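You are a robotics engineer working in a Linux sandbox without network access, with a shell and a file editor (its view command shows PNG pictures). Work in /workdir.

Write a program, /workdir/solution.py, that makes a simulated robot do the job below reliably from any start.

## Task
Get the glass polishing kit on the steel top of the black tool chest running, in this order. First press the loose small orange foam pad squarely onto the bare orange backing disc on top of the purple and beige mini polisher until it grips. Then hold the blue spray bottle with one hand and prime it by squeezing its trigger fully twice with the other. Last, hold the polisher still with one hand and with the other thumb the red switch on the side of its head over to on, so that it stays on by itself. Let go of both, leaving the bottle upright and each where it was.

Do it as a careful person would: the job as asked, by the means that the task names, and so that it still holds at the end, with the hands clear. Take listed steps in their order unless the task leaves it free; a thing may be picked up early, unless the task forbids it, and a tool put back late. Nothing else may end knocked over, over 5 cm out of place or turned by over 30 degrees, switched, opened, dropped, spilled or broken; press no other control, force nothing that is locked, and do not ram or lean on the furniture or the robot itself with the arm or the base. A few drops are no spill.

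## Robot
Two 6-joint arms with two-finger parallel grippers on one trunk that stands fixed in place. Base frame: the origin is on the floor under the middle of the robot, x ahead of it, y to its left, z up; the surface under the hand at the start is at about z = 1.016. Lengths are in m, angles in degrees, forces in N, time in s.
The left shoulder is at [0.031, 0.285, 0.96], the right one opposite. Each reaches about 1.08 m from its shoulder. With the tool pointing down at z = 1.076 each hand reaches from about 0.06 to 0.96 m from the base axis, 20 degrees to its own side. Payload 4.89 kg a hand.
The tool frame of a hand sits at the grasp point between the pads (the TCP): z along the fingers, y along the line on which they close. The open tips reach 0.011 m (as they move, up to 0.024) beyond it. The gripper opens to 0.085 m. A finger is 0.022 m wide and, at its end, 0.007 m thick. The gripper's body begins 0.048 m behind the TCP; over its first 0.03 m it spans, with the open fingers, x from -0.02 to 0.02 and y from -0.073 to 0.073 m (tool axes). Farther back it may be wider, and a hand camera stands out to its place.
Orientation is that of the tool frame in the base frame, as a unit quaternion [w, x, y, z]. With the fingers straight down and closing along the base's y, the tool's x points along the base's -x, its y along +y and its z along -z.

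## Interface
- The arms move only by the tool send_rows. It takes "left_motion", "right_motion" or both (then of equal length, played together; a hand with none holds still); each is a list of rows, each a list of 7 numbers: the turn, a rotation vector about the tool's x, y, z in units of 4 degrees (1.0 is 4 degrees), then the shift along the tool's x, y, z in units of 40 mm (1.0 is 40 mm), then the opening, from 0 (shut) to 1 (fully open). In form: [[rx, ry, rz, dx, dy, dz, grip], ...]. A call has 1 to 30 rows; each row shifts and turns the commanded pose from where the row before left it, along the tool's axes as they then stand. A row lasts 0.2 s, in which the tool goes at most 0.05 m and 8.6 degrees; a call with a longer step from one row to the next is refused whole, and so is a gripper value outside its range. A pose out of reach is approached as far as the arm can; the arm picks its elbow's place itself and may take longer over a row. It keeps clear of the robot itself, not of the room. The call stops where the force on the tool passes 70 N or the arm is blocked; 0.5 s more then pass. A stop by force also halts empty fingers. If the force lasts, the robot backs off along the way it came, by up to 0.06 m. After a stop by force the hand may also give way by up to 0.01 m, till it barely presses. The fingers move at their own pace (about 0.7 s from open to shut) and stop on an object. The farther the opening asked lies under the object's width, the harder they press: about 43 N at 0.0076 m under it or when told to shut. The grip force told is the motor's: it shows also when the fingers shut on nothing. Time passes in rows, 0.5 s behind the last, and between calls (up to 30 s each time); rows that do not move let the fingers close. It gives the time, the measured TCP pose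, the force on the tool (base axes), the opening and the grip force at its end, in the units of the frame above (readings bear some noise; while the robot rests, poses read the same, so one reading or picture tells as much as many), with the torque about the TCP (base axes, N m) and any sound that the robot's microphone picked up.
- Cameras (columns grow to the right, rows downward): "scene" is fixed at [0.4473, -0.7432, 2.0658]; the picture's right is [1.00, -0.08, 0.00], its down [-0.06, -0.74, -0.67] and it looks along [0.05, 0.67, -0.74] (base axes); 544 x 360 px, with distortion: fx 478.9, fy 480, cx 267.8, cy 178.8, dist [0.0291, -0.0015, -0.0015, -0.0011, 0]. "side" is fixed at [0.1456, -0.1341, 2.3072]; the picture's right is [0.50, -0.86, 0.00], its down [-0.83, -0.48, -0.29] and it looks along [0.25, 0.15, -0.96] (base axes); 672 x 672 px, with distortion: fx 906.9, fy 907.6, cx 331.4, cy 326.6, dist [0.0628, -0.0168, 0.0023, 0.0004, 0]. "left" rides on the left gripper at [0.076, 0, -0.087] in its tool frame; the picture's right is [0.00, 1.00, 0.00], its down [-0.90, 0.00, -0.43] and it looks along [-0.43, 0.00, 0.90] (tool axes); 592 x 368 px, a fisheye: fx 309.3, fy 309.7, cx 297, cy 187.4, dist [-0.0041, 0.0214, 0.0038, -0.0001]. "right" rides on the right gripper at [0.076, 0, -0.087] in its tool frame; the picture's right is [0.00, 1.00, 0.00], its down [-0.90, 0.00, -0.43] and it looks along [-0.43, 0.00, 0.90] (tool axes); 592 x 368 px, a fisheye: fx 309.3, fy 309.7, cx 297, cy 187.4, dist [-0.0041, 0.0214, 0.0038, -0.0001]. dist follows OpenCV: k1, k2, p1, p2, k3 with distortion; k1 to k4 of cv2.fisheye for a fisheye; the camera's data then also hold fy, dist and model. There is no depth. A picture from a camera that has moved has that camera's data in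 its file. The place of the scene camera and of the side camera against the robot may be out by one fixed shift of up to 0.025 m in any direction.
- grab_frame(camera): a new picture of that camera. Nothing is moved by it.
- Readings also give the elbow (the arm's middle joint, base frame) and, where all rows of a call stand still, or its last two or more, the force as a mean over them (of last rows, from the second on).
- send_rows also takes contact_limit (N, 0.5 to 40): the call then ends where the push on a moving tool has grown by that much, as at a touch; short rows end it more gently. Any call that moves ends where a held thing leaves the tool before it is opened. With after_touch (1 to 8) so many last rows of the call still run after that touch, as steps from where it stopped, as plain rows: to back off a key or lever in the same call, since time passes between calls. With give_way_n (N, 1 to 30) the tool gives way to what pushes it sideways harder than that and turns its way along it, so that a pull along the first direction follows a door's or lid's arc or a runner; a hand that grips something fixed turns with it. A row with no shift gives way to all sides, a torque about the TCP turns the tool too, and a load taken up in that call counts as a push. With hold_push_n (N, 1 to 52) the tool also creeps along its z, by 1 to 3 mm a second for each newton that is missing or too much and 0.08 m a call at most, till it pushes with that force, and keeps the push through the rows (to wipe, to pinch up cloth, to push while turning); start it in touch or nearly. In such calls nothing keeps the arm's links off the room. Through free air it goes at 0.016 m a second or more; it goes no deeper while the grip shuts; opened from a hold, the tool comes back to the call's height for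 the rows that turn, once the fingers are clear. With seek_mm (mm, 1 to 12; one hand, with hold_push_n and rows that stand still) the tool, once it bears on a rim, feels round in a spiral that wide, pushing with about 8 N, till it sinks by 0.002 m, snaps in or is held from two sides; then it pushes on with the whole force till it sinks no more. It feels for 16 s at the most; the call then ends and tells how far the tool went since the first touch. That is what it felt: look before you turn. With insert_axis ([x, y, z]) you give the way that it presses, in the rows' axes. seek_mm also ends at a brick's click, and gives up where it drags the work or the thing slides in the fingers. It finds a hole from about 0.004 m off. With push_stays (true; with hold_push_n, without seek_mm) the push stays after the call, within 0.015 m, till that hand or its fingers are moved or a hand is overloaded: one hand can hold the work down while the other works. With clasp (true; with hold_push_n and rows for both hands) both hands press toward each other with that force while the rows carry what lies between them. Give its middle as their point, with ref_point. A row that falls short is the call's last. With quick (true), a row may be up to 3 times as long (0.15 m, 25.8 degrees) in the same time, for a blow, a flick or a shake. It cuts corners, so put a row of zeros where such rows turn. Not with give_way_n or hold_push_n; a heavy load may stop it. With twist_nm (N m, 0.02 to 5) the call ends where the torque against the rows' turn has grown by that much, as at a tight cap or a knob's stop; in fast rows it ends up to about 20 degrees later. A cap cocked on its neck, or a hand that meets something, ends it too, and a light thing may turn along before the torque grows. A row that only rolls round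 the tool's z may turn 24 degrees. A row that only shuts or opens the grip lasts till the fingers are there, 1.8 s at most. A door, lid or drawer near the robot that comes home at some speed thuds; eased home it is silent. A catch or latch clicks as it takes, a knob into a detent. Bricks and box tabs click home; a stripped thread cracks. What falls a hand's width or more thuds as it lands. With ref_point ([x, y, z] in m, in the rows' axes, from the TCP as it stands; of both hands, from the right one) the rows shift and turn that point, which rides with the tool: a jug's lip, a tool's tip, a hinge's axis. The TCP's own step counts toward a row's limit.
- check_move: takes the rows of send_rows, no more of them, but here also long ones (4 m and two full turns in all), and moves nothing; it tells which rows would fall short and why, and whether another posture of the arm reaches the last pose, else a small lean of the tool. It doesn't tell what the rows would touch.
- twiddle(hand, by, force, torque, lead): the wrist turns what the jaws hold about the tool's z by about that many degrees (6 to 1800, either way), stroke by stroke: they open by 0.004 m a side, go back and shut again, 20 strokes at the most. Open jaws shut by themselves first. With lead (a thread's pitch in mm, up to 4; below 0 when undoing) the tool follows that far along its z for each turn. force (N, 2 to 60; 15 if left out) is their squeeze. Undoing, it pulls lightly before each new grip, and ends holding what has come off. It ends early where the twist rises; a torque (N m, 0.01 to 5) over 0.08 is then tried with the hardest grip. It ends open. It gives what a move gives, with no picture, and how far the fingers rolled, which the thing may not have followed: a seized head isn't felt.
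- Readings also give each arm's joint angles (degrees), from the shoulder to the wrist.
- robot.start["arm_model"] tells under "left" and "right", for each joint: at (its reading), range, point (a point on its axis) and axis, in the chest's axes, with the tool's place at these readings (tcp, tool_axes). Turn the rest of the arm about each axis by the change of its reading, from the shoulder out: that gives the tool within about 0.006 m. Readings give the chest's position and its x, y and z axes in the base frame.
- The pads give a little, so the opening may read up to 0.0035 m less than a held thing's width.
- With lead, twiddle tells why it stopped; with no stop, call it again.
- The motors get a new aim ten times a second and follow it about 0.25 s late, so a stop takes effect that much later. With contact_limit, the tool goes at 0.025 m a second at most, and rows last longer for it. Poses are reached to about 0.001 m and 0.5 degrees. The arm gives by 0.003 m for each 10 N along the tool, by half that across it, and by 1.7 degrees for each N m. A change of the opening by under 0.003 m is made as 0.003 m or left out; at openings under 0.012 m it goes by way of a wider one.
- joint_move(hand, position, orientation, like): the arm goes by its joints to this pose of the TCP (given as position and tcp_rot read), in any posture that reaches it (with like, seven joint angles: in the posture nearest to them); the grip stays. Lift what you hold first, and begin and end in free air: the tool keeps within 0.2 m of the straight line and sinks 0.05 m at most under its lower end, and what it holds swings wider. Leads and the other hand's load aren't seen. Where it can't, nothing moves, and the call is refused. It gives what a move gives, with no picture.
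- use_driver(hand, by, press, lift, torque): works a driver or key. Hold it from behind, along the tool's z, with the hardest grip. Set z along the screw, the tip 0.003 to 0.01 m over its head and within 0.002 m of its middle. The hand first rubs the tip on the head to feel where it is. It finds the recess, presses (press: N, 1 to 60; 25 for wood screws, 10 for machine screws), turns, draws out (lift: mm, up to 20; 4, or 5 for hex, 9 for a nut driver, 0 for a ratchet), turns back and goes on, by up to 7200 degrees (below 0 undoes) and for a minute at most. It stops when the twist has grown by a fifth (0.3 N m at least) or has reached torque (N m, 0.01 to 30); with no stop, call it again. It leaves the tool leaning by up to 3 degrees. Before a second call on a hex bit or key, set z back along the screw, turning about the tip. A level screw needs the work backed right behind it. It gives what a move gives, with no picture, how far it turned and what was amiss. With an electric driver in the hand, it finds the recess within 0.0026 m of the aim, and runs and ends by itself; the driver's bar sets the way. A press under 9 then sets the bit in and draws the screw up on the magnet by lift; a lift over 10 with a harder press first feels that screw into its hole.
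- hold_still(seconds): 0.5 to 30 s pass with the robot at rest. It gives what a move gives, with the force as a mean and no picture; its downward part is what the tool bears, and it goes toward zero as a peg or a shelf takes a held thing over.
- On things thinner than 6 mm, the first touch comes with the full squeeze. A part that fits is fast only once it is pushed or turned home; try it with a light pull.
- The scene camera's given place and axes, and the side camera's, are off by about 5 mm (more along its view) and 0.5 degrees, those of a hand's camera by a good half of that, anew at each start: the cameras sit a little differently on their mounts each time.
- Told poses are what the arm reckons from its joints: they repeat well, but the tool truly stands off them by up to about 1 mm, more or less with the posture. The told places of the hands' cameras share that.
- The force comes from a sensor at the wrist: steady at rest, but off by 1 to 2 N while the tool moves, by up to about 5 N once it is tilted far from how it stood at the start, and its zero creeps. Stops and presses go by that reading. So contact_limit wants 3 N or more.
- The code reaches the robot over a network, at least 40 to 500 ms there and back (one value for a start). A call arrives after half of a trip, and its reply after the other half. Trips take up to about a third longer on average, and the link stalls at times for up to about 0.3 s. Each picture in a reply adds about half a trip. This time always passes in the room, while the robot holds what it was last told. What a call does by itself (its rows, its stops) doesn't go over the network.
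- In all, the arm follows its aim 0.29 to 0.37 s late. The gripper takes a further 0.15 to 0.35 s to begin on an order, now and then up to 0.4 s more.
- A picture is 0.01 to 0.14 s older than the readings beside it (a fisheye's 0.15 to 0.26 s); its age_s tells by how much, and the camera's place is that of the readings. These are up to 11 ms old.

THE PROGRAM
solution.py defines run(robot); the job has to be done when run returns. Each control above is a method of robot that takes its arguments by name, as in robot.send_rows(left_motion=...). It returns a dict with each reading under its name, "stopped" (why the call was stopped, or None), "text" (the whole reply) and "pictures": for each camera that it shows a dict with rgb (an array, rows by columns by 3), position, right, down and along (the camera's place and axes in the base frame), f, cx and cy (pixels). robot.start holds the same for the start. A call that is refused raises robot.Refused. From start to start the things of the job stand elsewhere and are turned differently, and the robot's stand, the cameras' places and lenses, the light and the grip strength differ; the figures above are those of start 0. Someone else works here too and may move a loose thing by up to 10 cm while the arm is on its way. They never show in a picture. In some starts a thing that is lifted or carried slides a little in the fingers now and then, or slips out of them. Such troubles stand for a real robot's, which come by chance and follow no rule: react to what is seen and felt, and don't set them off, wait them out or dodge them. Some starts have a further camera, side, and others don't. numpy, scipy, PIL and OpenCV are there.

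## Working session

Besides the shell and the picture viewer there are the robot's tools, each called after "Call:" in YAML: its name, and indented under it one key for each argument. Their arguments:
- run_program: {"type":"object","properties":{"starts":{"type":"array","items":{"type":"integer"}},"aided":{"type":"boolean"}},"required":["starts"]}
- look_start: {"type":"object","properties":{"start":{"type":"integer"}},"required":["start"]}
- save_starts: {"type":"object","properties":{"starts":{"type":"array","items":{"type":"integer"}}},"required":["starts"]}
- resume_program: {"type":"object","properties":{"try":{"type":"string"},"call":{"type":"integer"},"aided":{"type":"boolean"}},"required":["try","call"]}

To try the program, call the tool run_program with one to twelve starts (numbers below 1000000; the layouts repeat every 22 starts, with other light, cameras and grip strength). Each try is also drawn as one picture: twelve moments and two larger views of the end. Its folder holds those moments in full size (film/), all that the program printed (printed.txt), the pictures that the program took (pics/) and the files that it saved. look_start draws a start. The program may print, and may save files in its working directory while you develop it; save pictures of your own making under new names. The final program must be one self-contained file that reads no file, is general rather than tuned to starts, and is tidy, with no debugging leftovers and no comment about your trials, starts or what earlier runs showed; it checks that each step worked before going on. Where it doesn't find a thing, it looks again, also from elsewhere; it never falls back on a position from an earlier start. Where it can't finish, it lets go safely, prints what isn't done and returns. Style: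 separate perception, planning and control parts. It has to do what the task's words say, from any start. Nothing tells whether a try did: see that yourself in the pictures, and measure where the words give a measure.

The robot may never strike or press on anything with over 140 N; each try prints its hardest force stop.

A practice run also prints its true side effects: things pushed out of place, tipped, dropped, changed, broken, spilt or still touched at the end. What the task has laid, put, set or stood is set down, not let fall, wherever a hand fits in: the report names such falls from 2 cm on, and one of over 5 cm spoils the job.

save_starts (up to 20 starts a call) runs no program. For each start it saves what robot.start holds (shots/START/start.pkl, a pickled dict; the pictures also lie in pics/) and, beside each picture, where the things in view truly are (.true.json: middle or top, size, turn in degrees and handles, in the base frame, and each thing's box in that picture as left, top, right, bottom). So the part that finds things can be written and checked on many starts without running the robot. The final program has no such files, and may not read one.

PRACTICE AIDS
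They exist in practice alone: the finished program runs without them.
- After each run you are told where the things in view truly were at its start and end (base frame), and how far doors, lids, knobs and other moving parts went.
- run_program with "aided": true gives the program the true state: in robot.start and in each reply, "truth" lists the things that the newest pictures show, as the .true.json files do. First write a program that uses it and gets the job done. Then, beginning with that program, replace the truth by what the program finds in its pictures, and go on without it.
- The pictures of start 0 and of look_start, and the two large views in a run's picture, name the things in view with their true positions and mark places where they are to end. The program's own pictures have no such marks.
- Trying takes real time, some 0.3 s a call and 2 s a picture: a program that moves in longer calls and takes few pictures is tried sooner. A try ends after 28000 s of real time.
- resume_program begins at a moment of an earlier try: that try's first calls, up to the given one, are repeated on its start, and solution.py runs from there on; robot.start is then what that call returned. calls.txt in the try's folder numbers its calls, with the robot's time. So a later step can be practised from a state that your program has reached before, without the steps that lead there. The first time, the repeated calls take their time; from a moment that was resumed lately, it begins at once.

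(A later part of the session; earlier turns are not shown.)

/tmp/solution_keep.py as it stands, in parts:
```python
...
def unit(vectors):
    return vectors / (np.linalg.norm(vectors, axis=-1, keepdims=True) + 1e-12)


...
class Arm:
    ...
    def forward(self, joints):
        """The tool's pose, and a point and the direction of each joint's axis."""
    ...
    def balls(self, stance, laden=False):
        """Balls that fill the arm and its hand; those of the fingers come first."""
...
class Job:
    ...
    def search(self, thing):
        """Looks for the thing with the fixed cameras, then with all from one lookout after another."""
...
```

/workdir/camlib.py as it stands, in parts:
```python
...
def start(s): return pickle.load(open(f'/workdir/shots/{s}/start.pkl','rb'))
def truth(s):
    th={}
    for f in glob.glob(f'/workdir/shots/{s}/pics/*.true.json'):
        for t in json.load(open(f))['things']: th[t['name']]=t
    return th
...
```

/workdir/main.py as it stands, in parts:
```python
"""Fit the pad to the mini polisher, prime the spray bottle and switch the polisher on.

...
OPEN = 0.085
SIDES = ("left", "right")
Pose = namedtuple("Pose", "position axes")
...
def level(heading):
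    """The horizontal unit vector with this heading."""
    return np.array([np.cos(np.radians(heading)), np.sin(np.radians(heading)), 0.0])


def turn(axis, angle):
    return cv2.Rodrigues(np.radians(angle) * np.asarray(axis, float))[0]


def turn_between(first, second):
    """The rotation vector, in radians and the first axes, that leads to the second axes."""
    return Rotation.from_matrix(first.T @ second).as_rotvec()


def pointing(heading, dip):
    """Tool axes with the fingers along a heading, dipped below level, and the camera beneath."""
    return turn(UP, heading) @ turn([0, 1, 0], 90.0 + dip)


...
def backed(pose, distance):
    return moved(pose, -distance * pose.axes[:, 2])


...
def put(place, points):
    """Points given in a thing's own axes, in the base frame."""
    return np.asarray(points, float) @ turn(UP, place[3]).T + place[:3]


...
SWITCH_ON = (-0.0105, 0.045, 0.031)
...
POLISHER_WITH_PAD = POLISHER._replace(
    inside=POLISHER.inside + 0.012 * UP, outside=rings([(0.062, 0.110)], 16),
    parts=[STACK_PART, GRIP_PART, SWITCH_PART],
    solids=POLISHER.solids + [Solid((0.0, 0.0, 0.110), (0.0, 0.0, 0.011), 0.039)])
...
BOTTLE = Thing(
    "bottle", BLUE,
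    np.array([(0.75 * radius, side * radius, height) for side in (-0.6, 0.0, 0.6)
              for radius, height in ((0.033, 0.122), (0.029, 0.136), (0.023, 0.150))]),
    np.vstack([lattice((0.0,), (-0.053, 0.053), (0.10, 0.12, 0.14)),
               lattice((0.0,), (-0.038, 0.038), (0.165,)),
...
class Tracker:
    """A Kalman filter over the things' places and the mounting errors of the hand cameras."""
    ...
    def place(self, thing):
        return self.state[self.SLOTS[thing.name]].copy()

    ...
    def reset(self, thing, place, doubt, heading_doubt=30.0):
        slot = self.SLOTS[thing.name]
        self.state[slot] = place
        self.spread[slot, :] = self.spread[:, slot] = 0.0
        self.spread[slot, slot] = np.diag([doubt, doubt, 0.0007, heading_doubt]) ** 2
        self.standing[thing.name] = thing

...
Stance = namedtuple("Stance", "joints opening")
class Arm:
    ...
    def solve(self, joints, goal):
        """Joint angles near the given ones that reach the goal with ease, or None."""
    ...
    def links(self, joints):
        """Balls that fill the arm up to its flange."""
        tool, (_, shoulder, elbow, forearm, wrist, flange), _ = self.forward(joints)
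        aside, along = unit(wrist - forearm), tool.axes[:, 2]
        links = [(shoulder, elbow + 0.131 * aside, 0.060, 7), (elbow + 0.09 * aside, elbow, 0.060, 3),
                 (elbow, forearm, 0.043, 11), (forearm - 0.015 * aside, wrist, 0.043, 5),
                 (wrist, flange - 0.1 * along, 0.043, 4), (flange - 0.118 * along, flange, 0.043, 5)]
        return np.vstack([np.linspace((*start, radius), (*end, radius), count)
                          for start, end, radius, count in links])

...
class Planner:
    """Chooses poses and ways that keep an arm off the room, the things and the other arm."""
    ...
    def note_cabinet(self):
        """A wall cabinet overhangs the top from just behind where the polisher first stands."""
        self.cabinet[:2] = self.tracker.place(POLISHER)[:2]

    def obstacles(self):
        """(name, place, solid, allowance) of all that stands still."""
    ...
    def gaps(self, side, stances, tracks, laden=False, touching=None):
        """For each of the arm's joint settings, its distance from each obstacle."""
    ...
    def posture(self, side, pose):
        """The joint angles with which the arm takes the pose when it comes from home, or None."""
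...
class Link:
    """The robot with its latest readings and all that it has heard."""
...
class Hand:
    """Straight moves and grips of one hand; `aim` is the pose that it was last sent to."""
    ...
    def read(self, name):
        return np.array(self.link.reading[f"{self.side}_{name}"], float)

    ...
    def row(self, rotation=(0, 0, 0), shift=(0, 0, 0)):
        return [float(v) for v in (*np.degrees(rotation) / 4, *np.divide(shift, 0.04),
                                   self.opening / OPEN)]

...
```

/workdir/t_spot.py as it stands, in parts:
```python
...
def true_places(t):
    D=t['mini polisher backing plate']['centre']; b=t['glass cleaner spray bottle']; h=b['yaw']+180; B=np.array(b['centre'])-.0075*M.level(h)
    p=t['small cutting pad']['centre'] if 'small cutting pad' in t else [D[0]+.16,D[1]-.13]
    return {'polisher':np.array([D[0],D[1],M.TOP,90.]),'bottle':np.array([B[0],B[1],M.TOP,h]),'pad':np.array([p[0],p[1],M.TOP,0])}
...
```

View /workdir/v/a.jpg

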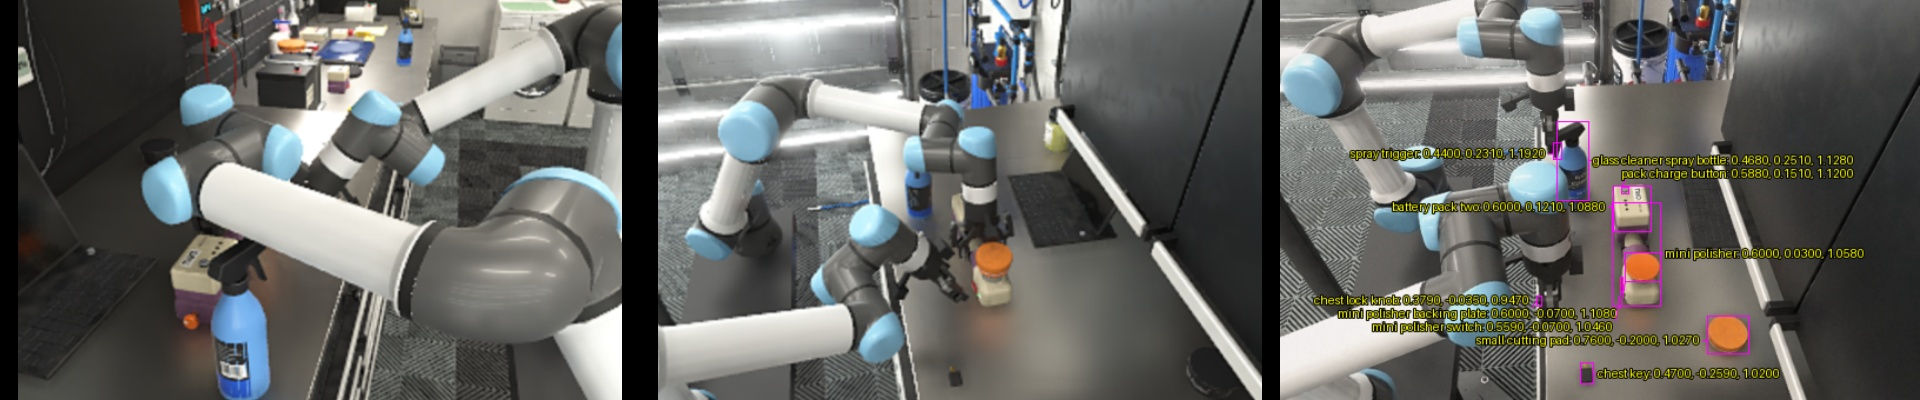

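```bash
cd /workdir && python - <<'EOF'
s=open('main.py').read()
a='''                 (elbow, forearm, 0.043, 11), (forearm - 0.015 * aside, wrist, 0.043, 5),
                 (wrist, flange - 0.1 * along, 0.043, 4), (flange - 0.118 * along, flange, 0.043, 5)]'''
b='''                 (elbow, forearm, 0.060, 13), (forearm, wrist, 0.058, 5),
                 (wrist, flange - 0.1 * along, 0.058, 4), (flange - 0.118 * along, flange, 0.045, 5)]'''
assert a in s
open('main.py','w').write(s.replace(a,b))
EOF
cat > t_hold.py <<'EOF'
import main as M, camlib as C, numpy as np, itertools, sys
from main import *
from t_spot import true_places
for s in map(int,sys.argv[1:]):
    T=true_places(C.truth(s)); tr=Tracker(); pl=Planner(C.start(s),tr)
    for th in (POLISHER_WITH_PAD,BOTTLE): tr.reset(th,T[th.name],.001,1)
    pl.note_cabinet(); place=T['polisher']; names=[o[0] for o in pl.obstacles()]+['arm']; names=np.array(names); out=[]
    for side,other in (('left','right'),('right','left')):
        R=[]
        for flip,lean,roll in itertools.product((0,180),(5,10,16),(0,8,-8,16,-16,24,-24)):
            axes=turn(level(place[3]),roll)@turn(level(place[3]+90),lean)@pointing(place[3]+flip,90)
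            pose=backed(Pose(put(place,(0.084,0,.030)),axes),.010); q=[pl.posture(side,pose),pl.posture(side,backed(pose,.115))]
            if any(x is None for x in q) or min(x[2] for x in q)<30: continue
            g=pl.gaps(side,{side:Stance(None,OPEN)},q,touching='polisher').min(0); nm=names[:-1]
            if g[nm=='polisher'].min()<.005 or g[0]<.006: continue
            R.append((min(g[nm=='bottle'].min(),g[1],.06),flip,lean,roll,q[0],g[nm=='polisher'].min()))
        R.sort(key=lambda r:-r[0]); best=(-1,)
        for r in R[:4]:
            for skew,dip in itertools.product((15,25,8,0,-10,-20),(55,48,62)):
                axes=pointing(place[3]-90+skew,dip); pose=Pose(put(place,SWITCH_ON)-axes@(-.011,-.007,.024),axes)
                q=[pl.posture(other,pose),pl.posture(other,backed(pose,.04))]
                if any(x is None for x in q): continue
                g=pl.gaps(other,{other:Stance(None,0.),side:Stance(r[4],.052)},q,touching='polisher').min(0)
                m=min(r[0],g[names=='bottle'].min(),g[-1])
                if m>best[0]: best=(m,'hold %d flip %d lean %d roll %d pol %d | skew %d dip %d bottle %d arm %d top %d q %s'%(1e3*r[0],*r[1:4],1e3*r[5],skew,dip,1e3*g[names=='bottle'].min(),1e3*g[-1],1e3*g[0],q[0].round(0)[:3]))
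        print(s,side,'%d'%(1e3*best[0]),*best[1:])
EOF
python t_hold.py $(seq 0 2 21) > /tmp/h0.txt & python t_hold.py $(seq 1 2 21) > /tmp/h1.txt; wait; cat /tmp/h0.txt /tmp/h1.txt | sort -n -s -k1,1
```

```text
0 left 16 hold 16 flip 180 lean 5 roll 8 pol 8 | skew 15 dip 55 bottle 258 arm 68 top 20 q [ 25.   1. 117.]
0 right 46 hold 51 flip 0 lean 5 roll 0 pol 5 | skew 0 dip 48 bottle 54 arm 46 top 18 q [45. 18. 99.]
1 left 60 hold 60 flip 0 lean 5 roll 0 pol 5 | skew 15 dip 48 bottle 384 arm 60 top 18 q [ 21.  11. 110.]
1 right 11 hold 60 flip 180 lean 5 roll -8 pol 8 | skew 0 dip 48 bottle 272 arm 11 top 18 q [38. 26. 88.]
2 left 10 hold 10 flip 0 lean 10 roll 16 pol 5 | skew 15 dip 55 bottle 227 arm 74 top 20 q [ 28.  10. 107.]
2 right 18 hold 45 flip 180 lean 5 roll -8 pol 8 | skew 0 dip 48 bottle 99 arm 18 top 18 q [ 37.  18. 101.]
3 left 4 hold 4 flip 0 lean 10 roll 8 pol 9 | skew 15 dip 55 bottle 212 arm 66 top 20 q [ 17.   2. 116.]
3 right 12 hold 60 flip 180 lean 5 roll 0 pol 7 | skew 0 dip 48 bottle 12 arm 21 top 18 q [45. 27. 86.]
4 left 42 hold 42 flip 0 lean 10 roll 16 pol 5 | skew 15 dip 55 bottle 164 arm 74 top 20 q [ 25.   1. 117.]
4 right 7 hold 60 flip 180 lean 5 roll -8 pol 8 | skew 8 dip 48 bottle 7 arm 11 top 18 q [46. 20. 95.]
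5 left 15 hold 15 flip 0 lean 10 roll 16 pol 5 | skew 15 dip 55 bottle 208 arm 74 top 20 q [ 25.   1. 117.]
5 right 22 hold 51 flip 0 lean 5 roll 0 pol 5 | skew 8 dip 48 bottle 33 arm 22 top 18 q [46. 20. 95.]
6 left 5 hold 5 flip 0 lean 10 roll 8 pol 9 | skew 15 dip 55 bottle 162 arm 66 top 20 q [ 25.  15. 100.]
6 right -6 hold 21 flip 0 lean 10 roll -16 pol 5 | skew 0 dip 48 bottle 38 arm -6 top 18 q [34. 22. 95.]
7 left 9 hold 9 flip 0 lean 5 roll 0 pol 5 | skew 15 dip 55 bottle 311 arm 46 top 20 q [ 17.   2. 116.]
7 right 37 hold 60 flip 180 lean 5 roll 0 pol 7 | skew -10 dip 48 bottle 138 arm 37 top 18 q [42. 25. 91.]
8 left 0 hold 0 flip 0 lean 10 roll 8 pol 9 | skew 15 dip 55 bottle 224 arm 66 top 20 q [ 16.   2. 116.]
8 right 37 hold 60 flip 180 lean 5 roll 0 pol 7 | skew -10 dip 48 bottle 41 arm 37 top 18 q [42. 25. 91.]
9 left 53 hold 53 flip 180 lean 5 roll -8 pol 8 | skew 15 dip 55 bottle 353 arm 55 top 20 q [ 22.   6. 112.]
9 right 37 hold 55 flip 180 lean 5 roll 0 pol 7 | skew -10 dip 48 bottle 189 arm 37 top 18 q [39. 20. 98.]
10 left 1 hold 1 flip 180 lean 5 roll 0 pol 7 | skew 15 dip 55 bottle 264 arm 61 top 20 q [ 16.   2. 116.]
10 right 37 hold 60 flip 180 lean 5 roll 0 pol 7 | skew -10 dip 48 bottle 41 arm 37 top 18 q [42. 25. 91.]
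11 left 19 hold 19 flip 180 lean 5 roll 8 pol 8 | skew 15 dip 55 bottle 225 arm 68 top 20 q [ 25.   1. 117.]
11 right 22 hold 51 flip 0 lean 5 roll 0 pol 5 | skew 8 dip 48 bottle 35 arm 22 top 18 q [46. 20. 95.]
12 left 50 hold 50 flip 180 lean 5 roll -8 pol 8 | skew 15 dip 55 bottle 358 arm 55 top 20 q [ 16.   2. 116.]
12 right 37 hold 60 flip 180 lean 5 roll 0 pol 7 | skew -10 dip 48 bottle 183 arm 37 top 18 q [42. 25. 91.]
13 left -3 hold -3 flip 0 lean 5 roll 0 pol 5 | skew 15 dip 55 bottle 133 arm 46 top 20 q [ 20.  11. 105.]
13 right 11 hold 15 flip 180 lean 5 roll -8 pol 8 | skew 0 dip 48 bottle 40 arm 11 top 18 q [38. 26. 88.]
14 left -3 hold -3 flip 0 lean 5 roll 0 pol 5 | skew 15 dip 55 bottle 136 arm 46 top 20 q [ 20.  11. 105.]
14 right 11 hold 15 flip 180 lean 5 roll -8 pol 8 | skew 0 dip 48 bottle 47 arm 11 top 18 q [38. 26. 88.]
15 left -9 hold -9 flip 0 lean 10 roll 0 pol 11 | skew 15 dip 55 bottle 264 arm 49 top 20 q [ 15.   8. 110.]
15 right 10 hold 60 flip 0 lean 10 roll -8 pol 8 | skew -10 dip 48 bottle 68 arm 10 top 18 q [39. 29. 85.]
16 left 18 hold 18 flip 0 lean 10 roll 16 pol 5 | skew 15 dip 55 bottle 230 arm 74 top 20 q [ 31.   5. 112.]
16 right 44 hold 44 flip 180 lean 5 roll 0 pol 7 | skew 0 dip 48 bottle 48 arm 50 top 18 q [ 41.  13. 106.]
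17 left 6 hold 6 flip 180 lean 5 roll 8 pol 8 | skew 15 dip 55 bottle 269 arm 68 top 20 q [ 22.   6. 112.]
17 right 37 hold 55 flip 180 lean 5 roll 0 pol 7 | skew -10 dip 48 bottle 107 arm 37 top 18 q [39. 20. 98.]
18 left 3 hold 3 flip 0 lean 10 roll -16 pol 5 | skew 15 dip 55 bottle 285 arm 19 top 20 q [ 20.  11. 105.]
18 right 11 hold 60 flip 180 lean 5 roll -8 pol 8 | skew 0 dip 48 bottle 163 arm 11 top 18 q [38. 26. 88.]
19 left 8 hold 8 flip 180 lean 5 roll 8 pol 8 | skew 15 dip 55 bottle 254 arm 68 top 20 q [ 22.   6. 112.]
19 right 37 hold 55 flip 180 lean 5 roll 0 pol 7 | skew -10 dip 48 bottle 53 arm 37 top 18 q [39. 20. 98.]
20 left 8 hold 8 flip 180 lean 5 roll 8 pol 8 | skew 15 dip 55 bottle 195 arm 68 top 20 q [ 22.   6. 112.]
20 right 15 hold 60 flip 180 lean 5 roll -8 pol 8 | skew 0 dip 48 bottle 15 arm 18 top 18 q [41. 22. 94.]
21 left 60 hold 60 flip 180 lean 5 roll -8 pol 8 | skew 15 dip 48 bottle 354 arm 62 top 18 q [ 26.   1. 122.]
21 right 46 hold 51 flip 0 lean 5 roll 0 pol 5 | skew 0 dip 48 bottle 242 arm 46 top 18 q [45. 18. 99.]
```

```bash
cd /workdir && cat main.py > solution.py && cat >> solution.py <<'EOF'

def run(robot):
    import pickle
    rng = np.random.default_rng(1); link = Link(robot); pl = Planner(robot.start, Tracker()); out = []
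    for side in SIDES:
        hand = Hand(link, side); arm = pl.arms[side]; q0 = hand.read("joint angles")[arm.used]; n = 0; sg = 1 if side == "left" else -1
        while n < 150:
            goal = Pose(np.array([rng.uniform(.25, .62), sg * rng.uniform(-.2, .5), rng.uniform(1.04, 1.3)]), pointing(rng.uniform(-100, 100), rng.uniform(25, 90)))
            aim, rows, qs, q = hand.aim, [], [], q0
            shift, rot = goal.position - aim.position, turn_between(aim.axes, goal.axes); start = aim
            for k in range(1, 31):
                pose = Pose(start.position + shift * k / 30, start.axes @ cv2.Rodrigues(rot * k / 30)[0]); q = arm.solve(q, pose)
                if q is None: break
                rows.append(hand.row(turn_between(aim.axes, pose.axes), aim.axes.T @ (pose.position - aim.position))); aim = pose; qs.append(q)
            if len(rows) < 15: continue
            n += 1
            try: text = robot.check_move(**{side + "_motion": rows})["text"]
            except robot.Refused as e: text = "REFUSED " + str(e)
            out.append((side, np.array(qs), text))
    pickle.dump(out, open("probe.pkl", "wb"))
EOF
echo
```

```text
(no output)
```

Call:
run_program:
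  starts: [0]
  aided: true

```text
start 0: the program ran to its end; ended at 72 s after 300 calls; force stops 0; side effects: none; picture: runs/012_start0/film.png
truly, at the start (base frame, m): mini polisher backing plate middle [0.6, -0.07, 1.108], turned to 0.0 degrees (shut 0.0, open 360.0); glass cleaner spray bottle middle [0.468, 0.251, 1.128], turned 35.0 degrees; spray trigger middle [0.44, 0.231, 1.192], turned to -0.0 degrees (shut 0.0, open 18.0); mini polisher middle [0.6, 0.03, 1.058], turned -90.0 degrees; mini polisher switch middle [0.559, -0.07, 1.046], turned to -7.0 degrees (shut -7.0, open 7.0); pack charge button middle [0.588, 0.151, 1.12], slid to -0.0 (shut 0.0, open 0.003); chest key middle [0.47, -0.259, 1.02], turned -90.0 degrees; battery pack two middle [0.6, 0.121, 1.088], turned -90.0 degrees; mini polisher speed dial middle [0.6, 0.191, 1.038], turned to 0.0 degrees (shut 0.0, open 135.0); chest lock knob middle [0.379, -0.035, 0.947], turned to 0.0 degrees (shut 0.0, open 90.0); small cutting pad middle [0.76, -0.2, 1.027], turned -90.0 degrees
truly, at the end (base frame, m): mini polisher backing plate middle [0.6, -0.07, 1.108], turned to 0.0 degrees (shut 0.0, open 360.0); glass cleaner spray bottle middle [0.468, 0.251, 1.128], turned 35.0 degrees; spray trigger middle [0.44, 0.231, 1.192], turned to -0.0 degrees (shut 0.0, open 18.0); mini polisher middle [0.6, 0.03, 1.058], turned -90.0 degrees; mini polisher switch middle [0.559, -0.07, 1.046], turned to -7.0 degrees (shut -7.0, open 7.0); pack charge button middle [0.588, 0.151, 1.12], slid to -0.0 (shut 0.0, open 0.003); chest key middle [0.47, -0.259, 1.02], turned -90.0 degrees; battery pack two middle [0.6, 0.121, 1.088], turned -90.0 degrees; mini polisher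 speed dial middle [0.6, 0.191, 1.038], turned to 0.0 degrees (shut 0.0, open 135.0); chest lock knob middle [0.379, -0.035, 0.947], turned to 0.0 degrees (shut 0.0, open 90.0); small cutting pad middle [0.76, -0.2, 1.027], turned -90.0 degrees
truly, parts that move: mini polisher backing plate turns from 0 (shut) to 360 (open) degrees: 0 at the start, 0 to 0 on the way, 0 at the end; spray trigger turns from 0 (shut) to 18 (open) degrees: -0 at the start, -0 to -0 on the way, -0 at the end; mini polisher switch turns from -7 (shut) to 7 (open) degrees: -7 at the start, -7 to -7 on the way, -7 at the end; pack charge button slides from 0 (shut) to 3 (open) mm: -0 at the start, -0 to -0 on the way, -0 at the end; mini polisher speed dial turns from 0 (shut) to 135 (open) degrees: 0 at the start, 0 to 0 on the way, 0 at the end; chest lock knob turns from 0 (shut) to 90 (open) degrees: 0 at the start, 0 to 0 on the way, 0 at the end
```

```bash
cd /workdir && cat > t_body.py <<'EOF'
import pickle,re,collections,numpy as np, main as M, camlib as C
np.set_printoptions(precision=3,suppress=True,linewidth=200)
D=pickle.load(open('runs/012_start0/probe.pkl','rb')); pl=M.Planner(C.start(0),M.Tracker())
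print(collections.Counter((s,(re.search(r'\(row \d+: ([^;]*)',t) or [0,t[:40]])[1]) for s,q,t in D))
for s,q,t in D:
    m=re.search(r'\(row (\d+): ([^;]*)',t)
    if m:
        k=int(m[1])-1; tool,p,d=pl.arms[s].forward(q[k]); aside=M.unit(p[4]-p[3])
        print(s[0],m[2][14:34],k,q[k].round(0),'elb',p[2],'upper',p[2]+.131*aside,'w1',p[3],'tcp',tool.position)
EOF
python t_body.py | sort | awk 'NR%2==1' | head -60
```

```text
Counter({('right', 'every row is in reach'): 135, ('left', 'every row is in reach'): 128, ('left', 'the arm would meet the other arm'): 15, ('right', "the arm would meet the robot's body"): 8, ('left', "the arm would meet the robot's body"): 7, ('right', 'the arm would meet the other arm'): 7})
l meet the other arm 18 [ 53.  23.  47.  49. 117. 113.] elb [0.155 0.282 1.351] upper [0.05  0.203 1.351] w1 [ 0.375 -0.014  1.483] tcp [ 0.37  -0.036  1.246]
l meet the other arm 22 [ 47.  19.  74.  97. 111.  73.] elb [0.149 0.314 1.362] upper [0.052 0.225 1.362] w1 [0.414 0.026 1.344] tcp [ 0.465 -0.088  1.127]
l meet the other arm 22 [ 54.  20.  72.  95. 132.  80.] elb [0.14  0.298 1.359] upper [0.034 0.221 1.359] w1 [ 0.37  -0.019  1.349] tcp [ 0.463 -0.088  1.176]
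l meet the other arm 24 [ 43.  25.  66.  91. 106.  84.] elb [0.19  0.291 1.344] upper [0.101 0.195 1.344] w1 [0.478 0.026 1.337] tcp [ 0.512 -0.087  1.106]
l meet the other arm 25 [53. 21. 54. 75. 99. 91.] elb [0.147 0.293 1.356] upper [0.042 0.214 1.356] w1 [ 0.374 -0.011  1.454] tcp [ 0.361 -0.142  1.214]
l meet the other arm 26 [ 49.  23.  53.  72. 112. 100.] elb [0.165 0.287 1.35 ] upper [0.066 0.202 1.35 ] w1 [ 0.414 -0.003  1.439] tcp [ 0.439 -0.087  1.207]
l meet the other arm 28 [ 47.  23.  58.  82. 140.  87.] elb [0.168 0.293 1.351] upper [0.072 0.204 1.351] w1 [0.431 0.008 1.413] tcp [ 0.544 -0.028  1.261]
l meet the robot's bod 19 [-46. -65. 133.  97.  65. -38.] elb [-0.203  0.139  1.139] upper [-0.109  0.047  1.139] w1 [0.05  0.4   1.284] tcp [0.349 0.379 1.139]
l meet the robot's bod 25 [ -69.  -54.  105.   44.   53. -101.] elb [-0.055  0.096  1.211] upper [0.068 0.05  1.211] w1 [0.054 0.383 1.455] tcp [0.333 0.355 1.249]
l meet the robot's bod 28 [ 63.  20.  77. 105. 151.  81.] elb [0.12  0.287 1.359] upper [0.003 0.228 1.359] w1 [ 0.296 -0.06   1.311] tcp [ 0.422 -0.124  1.206]
l meet the robot's bod 29 [ -1. -40. 129. 118. 147.  57.] elb [-0.214  0.408  1.285] upper [-0.212  0.277  1.285] w1 [0.178 0.415 1.295] tcp [0.327 0.494 1.229]
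r meet the other arm 22 [ 46.  23.  55.  88. 129.  71.] elb [ 0.17  -0.295  1.351] upper [ 0.075 -0.204  1.351] w1 [ 0.435 -0.017  1.431] tcp [0.542 0.06  1.261]
r meet the other arm 27 [ 47.  20.  60.  81. 100.  82.] elb [ 0.155 -0.306  1.358] upper [ 0.059 -0.217  1.358] w1 [ 0.416 -0.021  1.426] tcp [0.423 0.114 1.189]
r meet the other arm 28 [ 55.  19.  70.  66. 115. 133.] elb [ 0.133 -0.304  1.362] upper [ 0.025 -0.229  1.362] w1 [0.357 0.018 1.37 ] tcp [0.343 0.039 1.13 ]
r meet the robot's bod 17 [-41. -56. 112.  86.  68. -34.] elb [-0.202 -0.181  1.195] upper [-0.115 -0.083  1.195] w1 [ 0.041 -0.394  1.418] tcp [ 0.335 -0.361  1.275]
r meet the robot's bod 24 [-45. -52. 121.  65.  71. -95.] elb [-0.174 -0.177  1.219] upper [-0.081 -0.084  1.219] w1 [ 0.085 -0.435  1.361] tcp [ 0.292 -0.349  1.127]
r meet the robot's bod 28 [ 61.  10.  86. 121. 148.  60.] elb [ 0.091 -0.351  1.378] upper [-0.023 -0.287  1.378] w1 [ 0.283 -0.012  1.339] tcp [0.423 0.076 1.267]
r meet the robot's bod 29 [-44. -51. 120. 100.  81. -15.] elb [-0.171 -0.187  1.23 ] upper [-0.08  -0.092  1.23 ] w1 [ 0.093 -0.442  1.367] tcp [ 0.356 -0.468  1.211]
```

```bash
cd /workdir && cat > t_body2.py <<'EOF'
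import pickle,re,collections,numpy as np, main as M, camlib as C
np.set_printoptions(precision=3,suppress=True,linewidth=200)
D=pickle.load(open('runs/012_start0/probe.pkl','rb')); pl=M.Planner(C.start(0),M.Tracker()); ok=[]; arm=[]
home={s:M.Stance(pl.arms[s].rest,M.OPEN) for s in M.SIDES}
for s,q,t in D:
    m=re.search(r'\(row (\d+): ([^;]*)',t); k=int(m[1])-1 if m else len(q)
    def up(q): tool,p,d=pl.arms[s].forward(q); return (p[2]+.131*M.unit(p[4]-p[3]))*(1,1 if s=='left' else -1,1)
    if m and 'body' in m[2]: print(s[0],q[k].round(0),up(q[k]),'last ok',up(q[k-1]))
    if m and 'other' in m[2]: arm.append(pl.gaps(s,home,[q[k]])[0,-1])
    ok+=[np.r_[x,up(x),pl.gaps(s,home,[x])[0,-1]] for x in q[max(0,k-3):k]]
ok=np.array(ok); print('ok: max q5',np.sort(ok[:,4])[-8:].round(0),'min',ok[:,4].min()); print(ok[np.argsort(ok[:,7])[:12],6:9]); print('arm gap at refusal',np.sort(arm)*1e3,'ok min',np.sort(ok[:,9])[:8]*1e3)
print(pl.arms['left'].limits, pl.arms['left'].rest)
EOF
python t_body2.py
```

```text
l [-43. -64. 128.  79.  62. -57.] [-0.122  0.058  1.148] last ok [-0.165  0.099  1.175]
l [ 29.   1. 111. 131. 147.  66.] [0.003 0.294 1.385] last ok [-0.005  0.298  1.385]
l [-37. -57. 124.  95.  98.  13.] [-0.14   0.092  1.189] last ok [-0.158  0.113  1.201]
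l [-46. -65. 133.  97.  65. -38.] [-0.109  0.047  1.139] last ok [-0.155  0.091  1.172]
l [ 63.  20.  77. 105. 151.  81.] [0.003 0.228 1.359] last ok [-0.     0.238  1.364]
l [ -1. -40. 129. 118. 147.  57.] [-0.212  0.277  1.285] last ok [-0.214  0.284  1.286]
l [ -69.  -54.  105.   44.   53. -101.] [0.068 0.05  1.211] last ok [0.015 0.056 1.216]
r [-45. -52. 121.  65.  71. -95.] [-0.081  0.084  1.219] last ok [-0.101  0.1    1.227]
r [-41. -56. 112.  86.  68. -34.] [-0.115  0.083  1.195] last ok [-0.159  0.129  1.219]
r [ 64.   2. 132. 158. 149.  62.] [-0.058  0.348  1.385] last ok [-0.065  0.361  1.385]
r [-38. -58. 122.  93.  68. -34.] [-0.141  0.09   1.185] last ok [-0.166  0.12   1.202]
r [-41. -52. 131. 108.  51. -46.] [-0.102  0.096  1.222] last ok [-0.117  0.113  1.232]
r [-44. -51. 120. 100.  81. -15.] [-0.08   0.092  1.23 ] last ok [-0.094  0.105  1.237]
r [ 61.  10.  86. 121. 148.  60.] [-0.023  0.287  1.378] last ok [-0.027  0.296  1.38 ]
r [-66. -54. 120.  73.  78. -60.] [0.048 0.052 1.213] last ok [0.021 0.058 1.219]
ok: max q5 [147. 148. 148. 148. 149. 149. 149. 151.] min 29.909655297511925
[[ 0.015  0.056  1.216]
 [ 0.021  0.058  1.219]
 [-0.18   0.059  1.067]
 [-0.004  0.066  1.225]
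 [ 0.039  0.066  1.232]
 [ 0.018  0.067  1.231]
 [ 0.059  0.067  1.235]
 [-0.031  0.07   1.222]
 [-0.027  0.076  1.232]
 [-0.067  0.088  1.231]
 [ 0.156  0.089  1.245]
 [-0.155  0.091  1.172]]
arm gap at refusal [-51.035 -40.878 -38.354 -37.543 -35.692 -33.444 -33.175 -31.769 -29.823 -29.476 -29.251 -28.546 -27.518 -27.468 -25.142 -22.117 -18.507 -17.039 -16.477 -11.165  -6.437   9.64 ] ok min [-42.086 -34.412 -30.399 -29.799 -29.523 -24.198 -23.925 -23.331]
[[-170.  170.]
 [ -95.  112.]
 [   2.  164.]
 [ -66.  273.]
 [-170.  170.]
 [-175.  175.]] [12.12 -9.23 81.64 72.44 89.99 12.12]
```

```bash
cd /workdir && cat > t_body3.py <<'EOF'
import pickle,re,collections,numpy as np, main as M, camlib as C
np.set_printoptions(precision=3,suppress=True,linewidth=200)
D=pickle.load(open('runs/012_start0/probe.pkl','rb')); pl=M.Planner(C.start(0),M.Tracker())
names=['fing']*8+['body0','body1','body2','back','mount','cam','cam']+['upper']*7+['elb']*3+['fore%d'%i for i in range(13)]+['w1_%d'%i for i in range(5)]+['w2_%d'%i for i in range(4)]+['w3_%d'%i for i in range(5)]
R=[];B=[];ok=[]
def mast(b): return (np.hypot(np.maximum(abs(b[:,0]+.105)-.015,0),b[:,1])-b[:,3]-.035).min()*1e3
for s,q,t in D:
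    m=re.search(r'\(row (\d+): ([^;]*)',t); k=int(m[1])-1 if m else len(q); o=M.SIDES[s=='left']; th=pl.arms[o].balls(M.Stance(pl.arms[o].rest,M.OPEN)); bl=lambda x:pl.arms[s].balls(M.Stance(x,M.OPEN))
    def near(x):
        b=bl(x); g=np.linalg.norm(b[:,None,:3]-th[:,:3],axis=-1)-b[:,None,3]-th[:,3]; i,j=np.unravel_index(g.argmin(),g.shape); return '%d %s-%s'%(1e3*g.min(),names[i],names[j])
    if m and 'other' in m[2]: R.append('%s | ok %s'%(near(q[k]),near(q[k-1])))
    if m and 'body' in m[2] and q[k][4]<140: B.append((round(mast(bl(q[k]))),round(mast(bl(q[k-1])))))
    ok+=[mast(bl(x)) for x in q[:k]]
print('\n'.join(sorted(R,key=lambda r:int(r.split()[0])))); print(B,np.sort(ok)[:10].round(0))
EOF
python t_body3.py
```

```text
-51 w3_4-fing | ok -42 w3_4-fing
-40 w2_3-cam | ok -23 w2_3-cam
-38 w2_3-w3_2 | ok -23 w2_3-w2_3
-37 w2_3-cam | ok -29 w2_3-cam
-35 w2_3-cam | ok -17 w2_3-cam
-33 w2_3-w2_1 | ok -22 w2_3-w2_1
-33 body2-w3_4 | ok -34 fing-body0
-31 w2_3-w3_3 | ok -19 w2_3-w3_3
-29 w2_3-cam | ok -17 w2_3-cam
-29 w2_3-w3_3 | ok -17 w2_3-w3_3
-29 w3_4-fing | ok -19 w3_4-fing
-28 w3_0-w2_1 | ok -14 w3_0-w2_1
-27 w2_3-cam | ok -22 w2_3-cam
-27 w2_3-fing | ok -13 w2_3-fing
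-25 w2_3-w3_4 | ok -6 w2_3-w3_3
-22 w2_3-fing | ok -2 w2_3-fing
-18 w2_3-fing | ok -4 w2_3-fing
-17 w3_0-cam | ok -11 w3_0-cam
-16 w2_3-fing | ok -6 w2_3-fing
-11 w2_3-fing | ok -5 w2_3-fing
-6 w3_2-fing | ok 3 w3_2-fing
9 fore12-fing | ok 20 fore12-fing
[(-37, 14), (0, 24), (-48, 2), (8, 8), (-10, 5), (-12, 40), (-2, 34), (1, 18), (-2, 10), (10, 10)] [-11.  -4.  -3.   0.   1.   1.   2.   3.   3.   4.]
```

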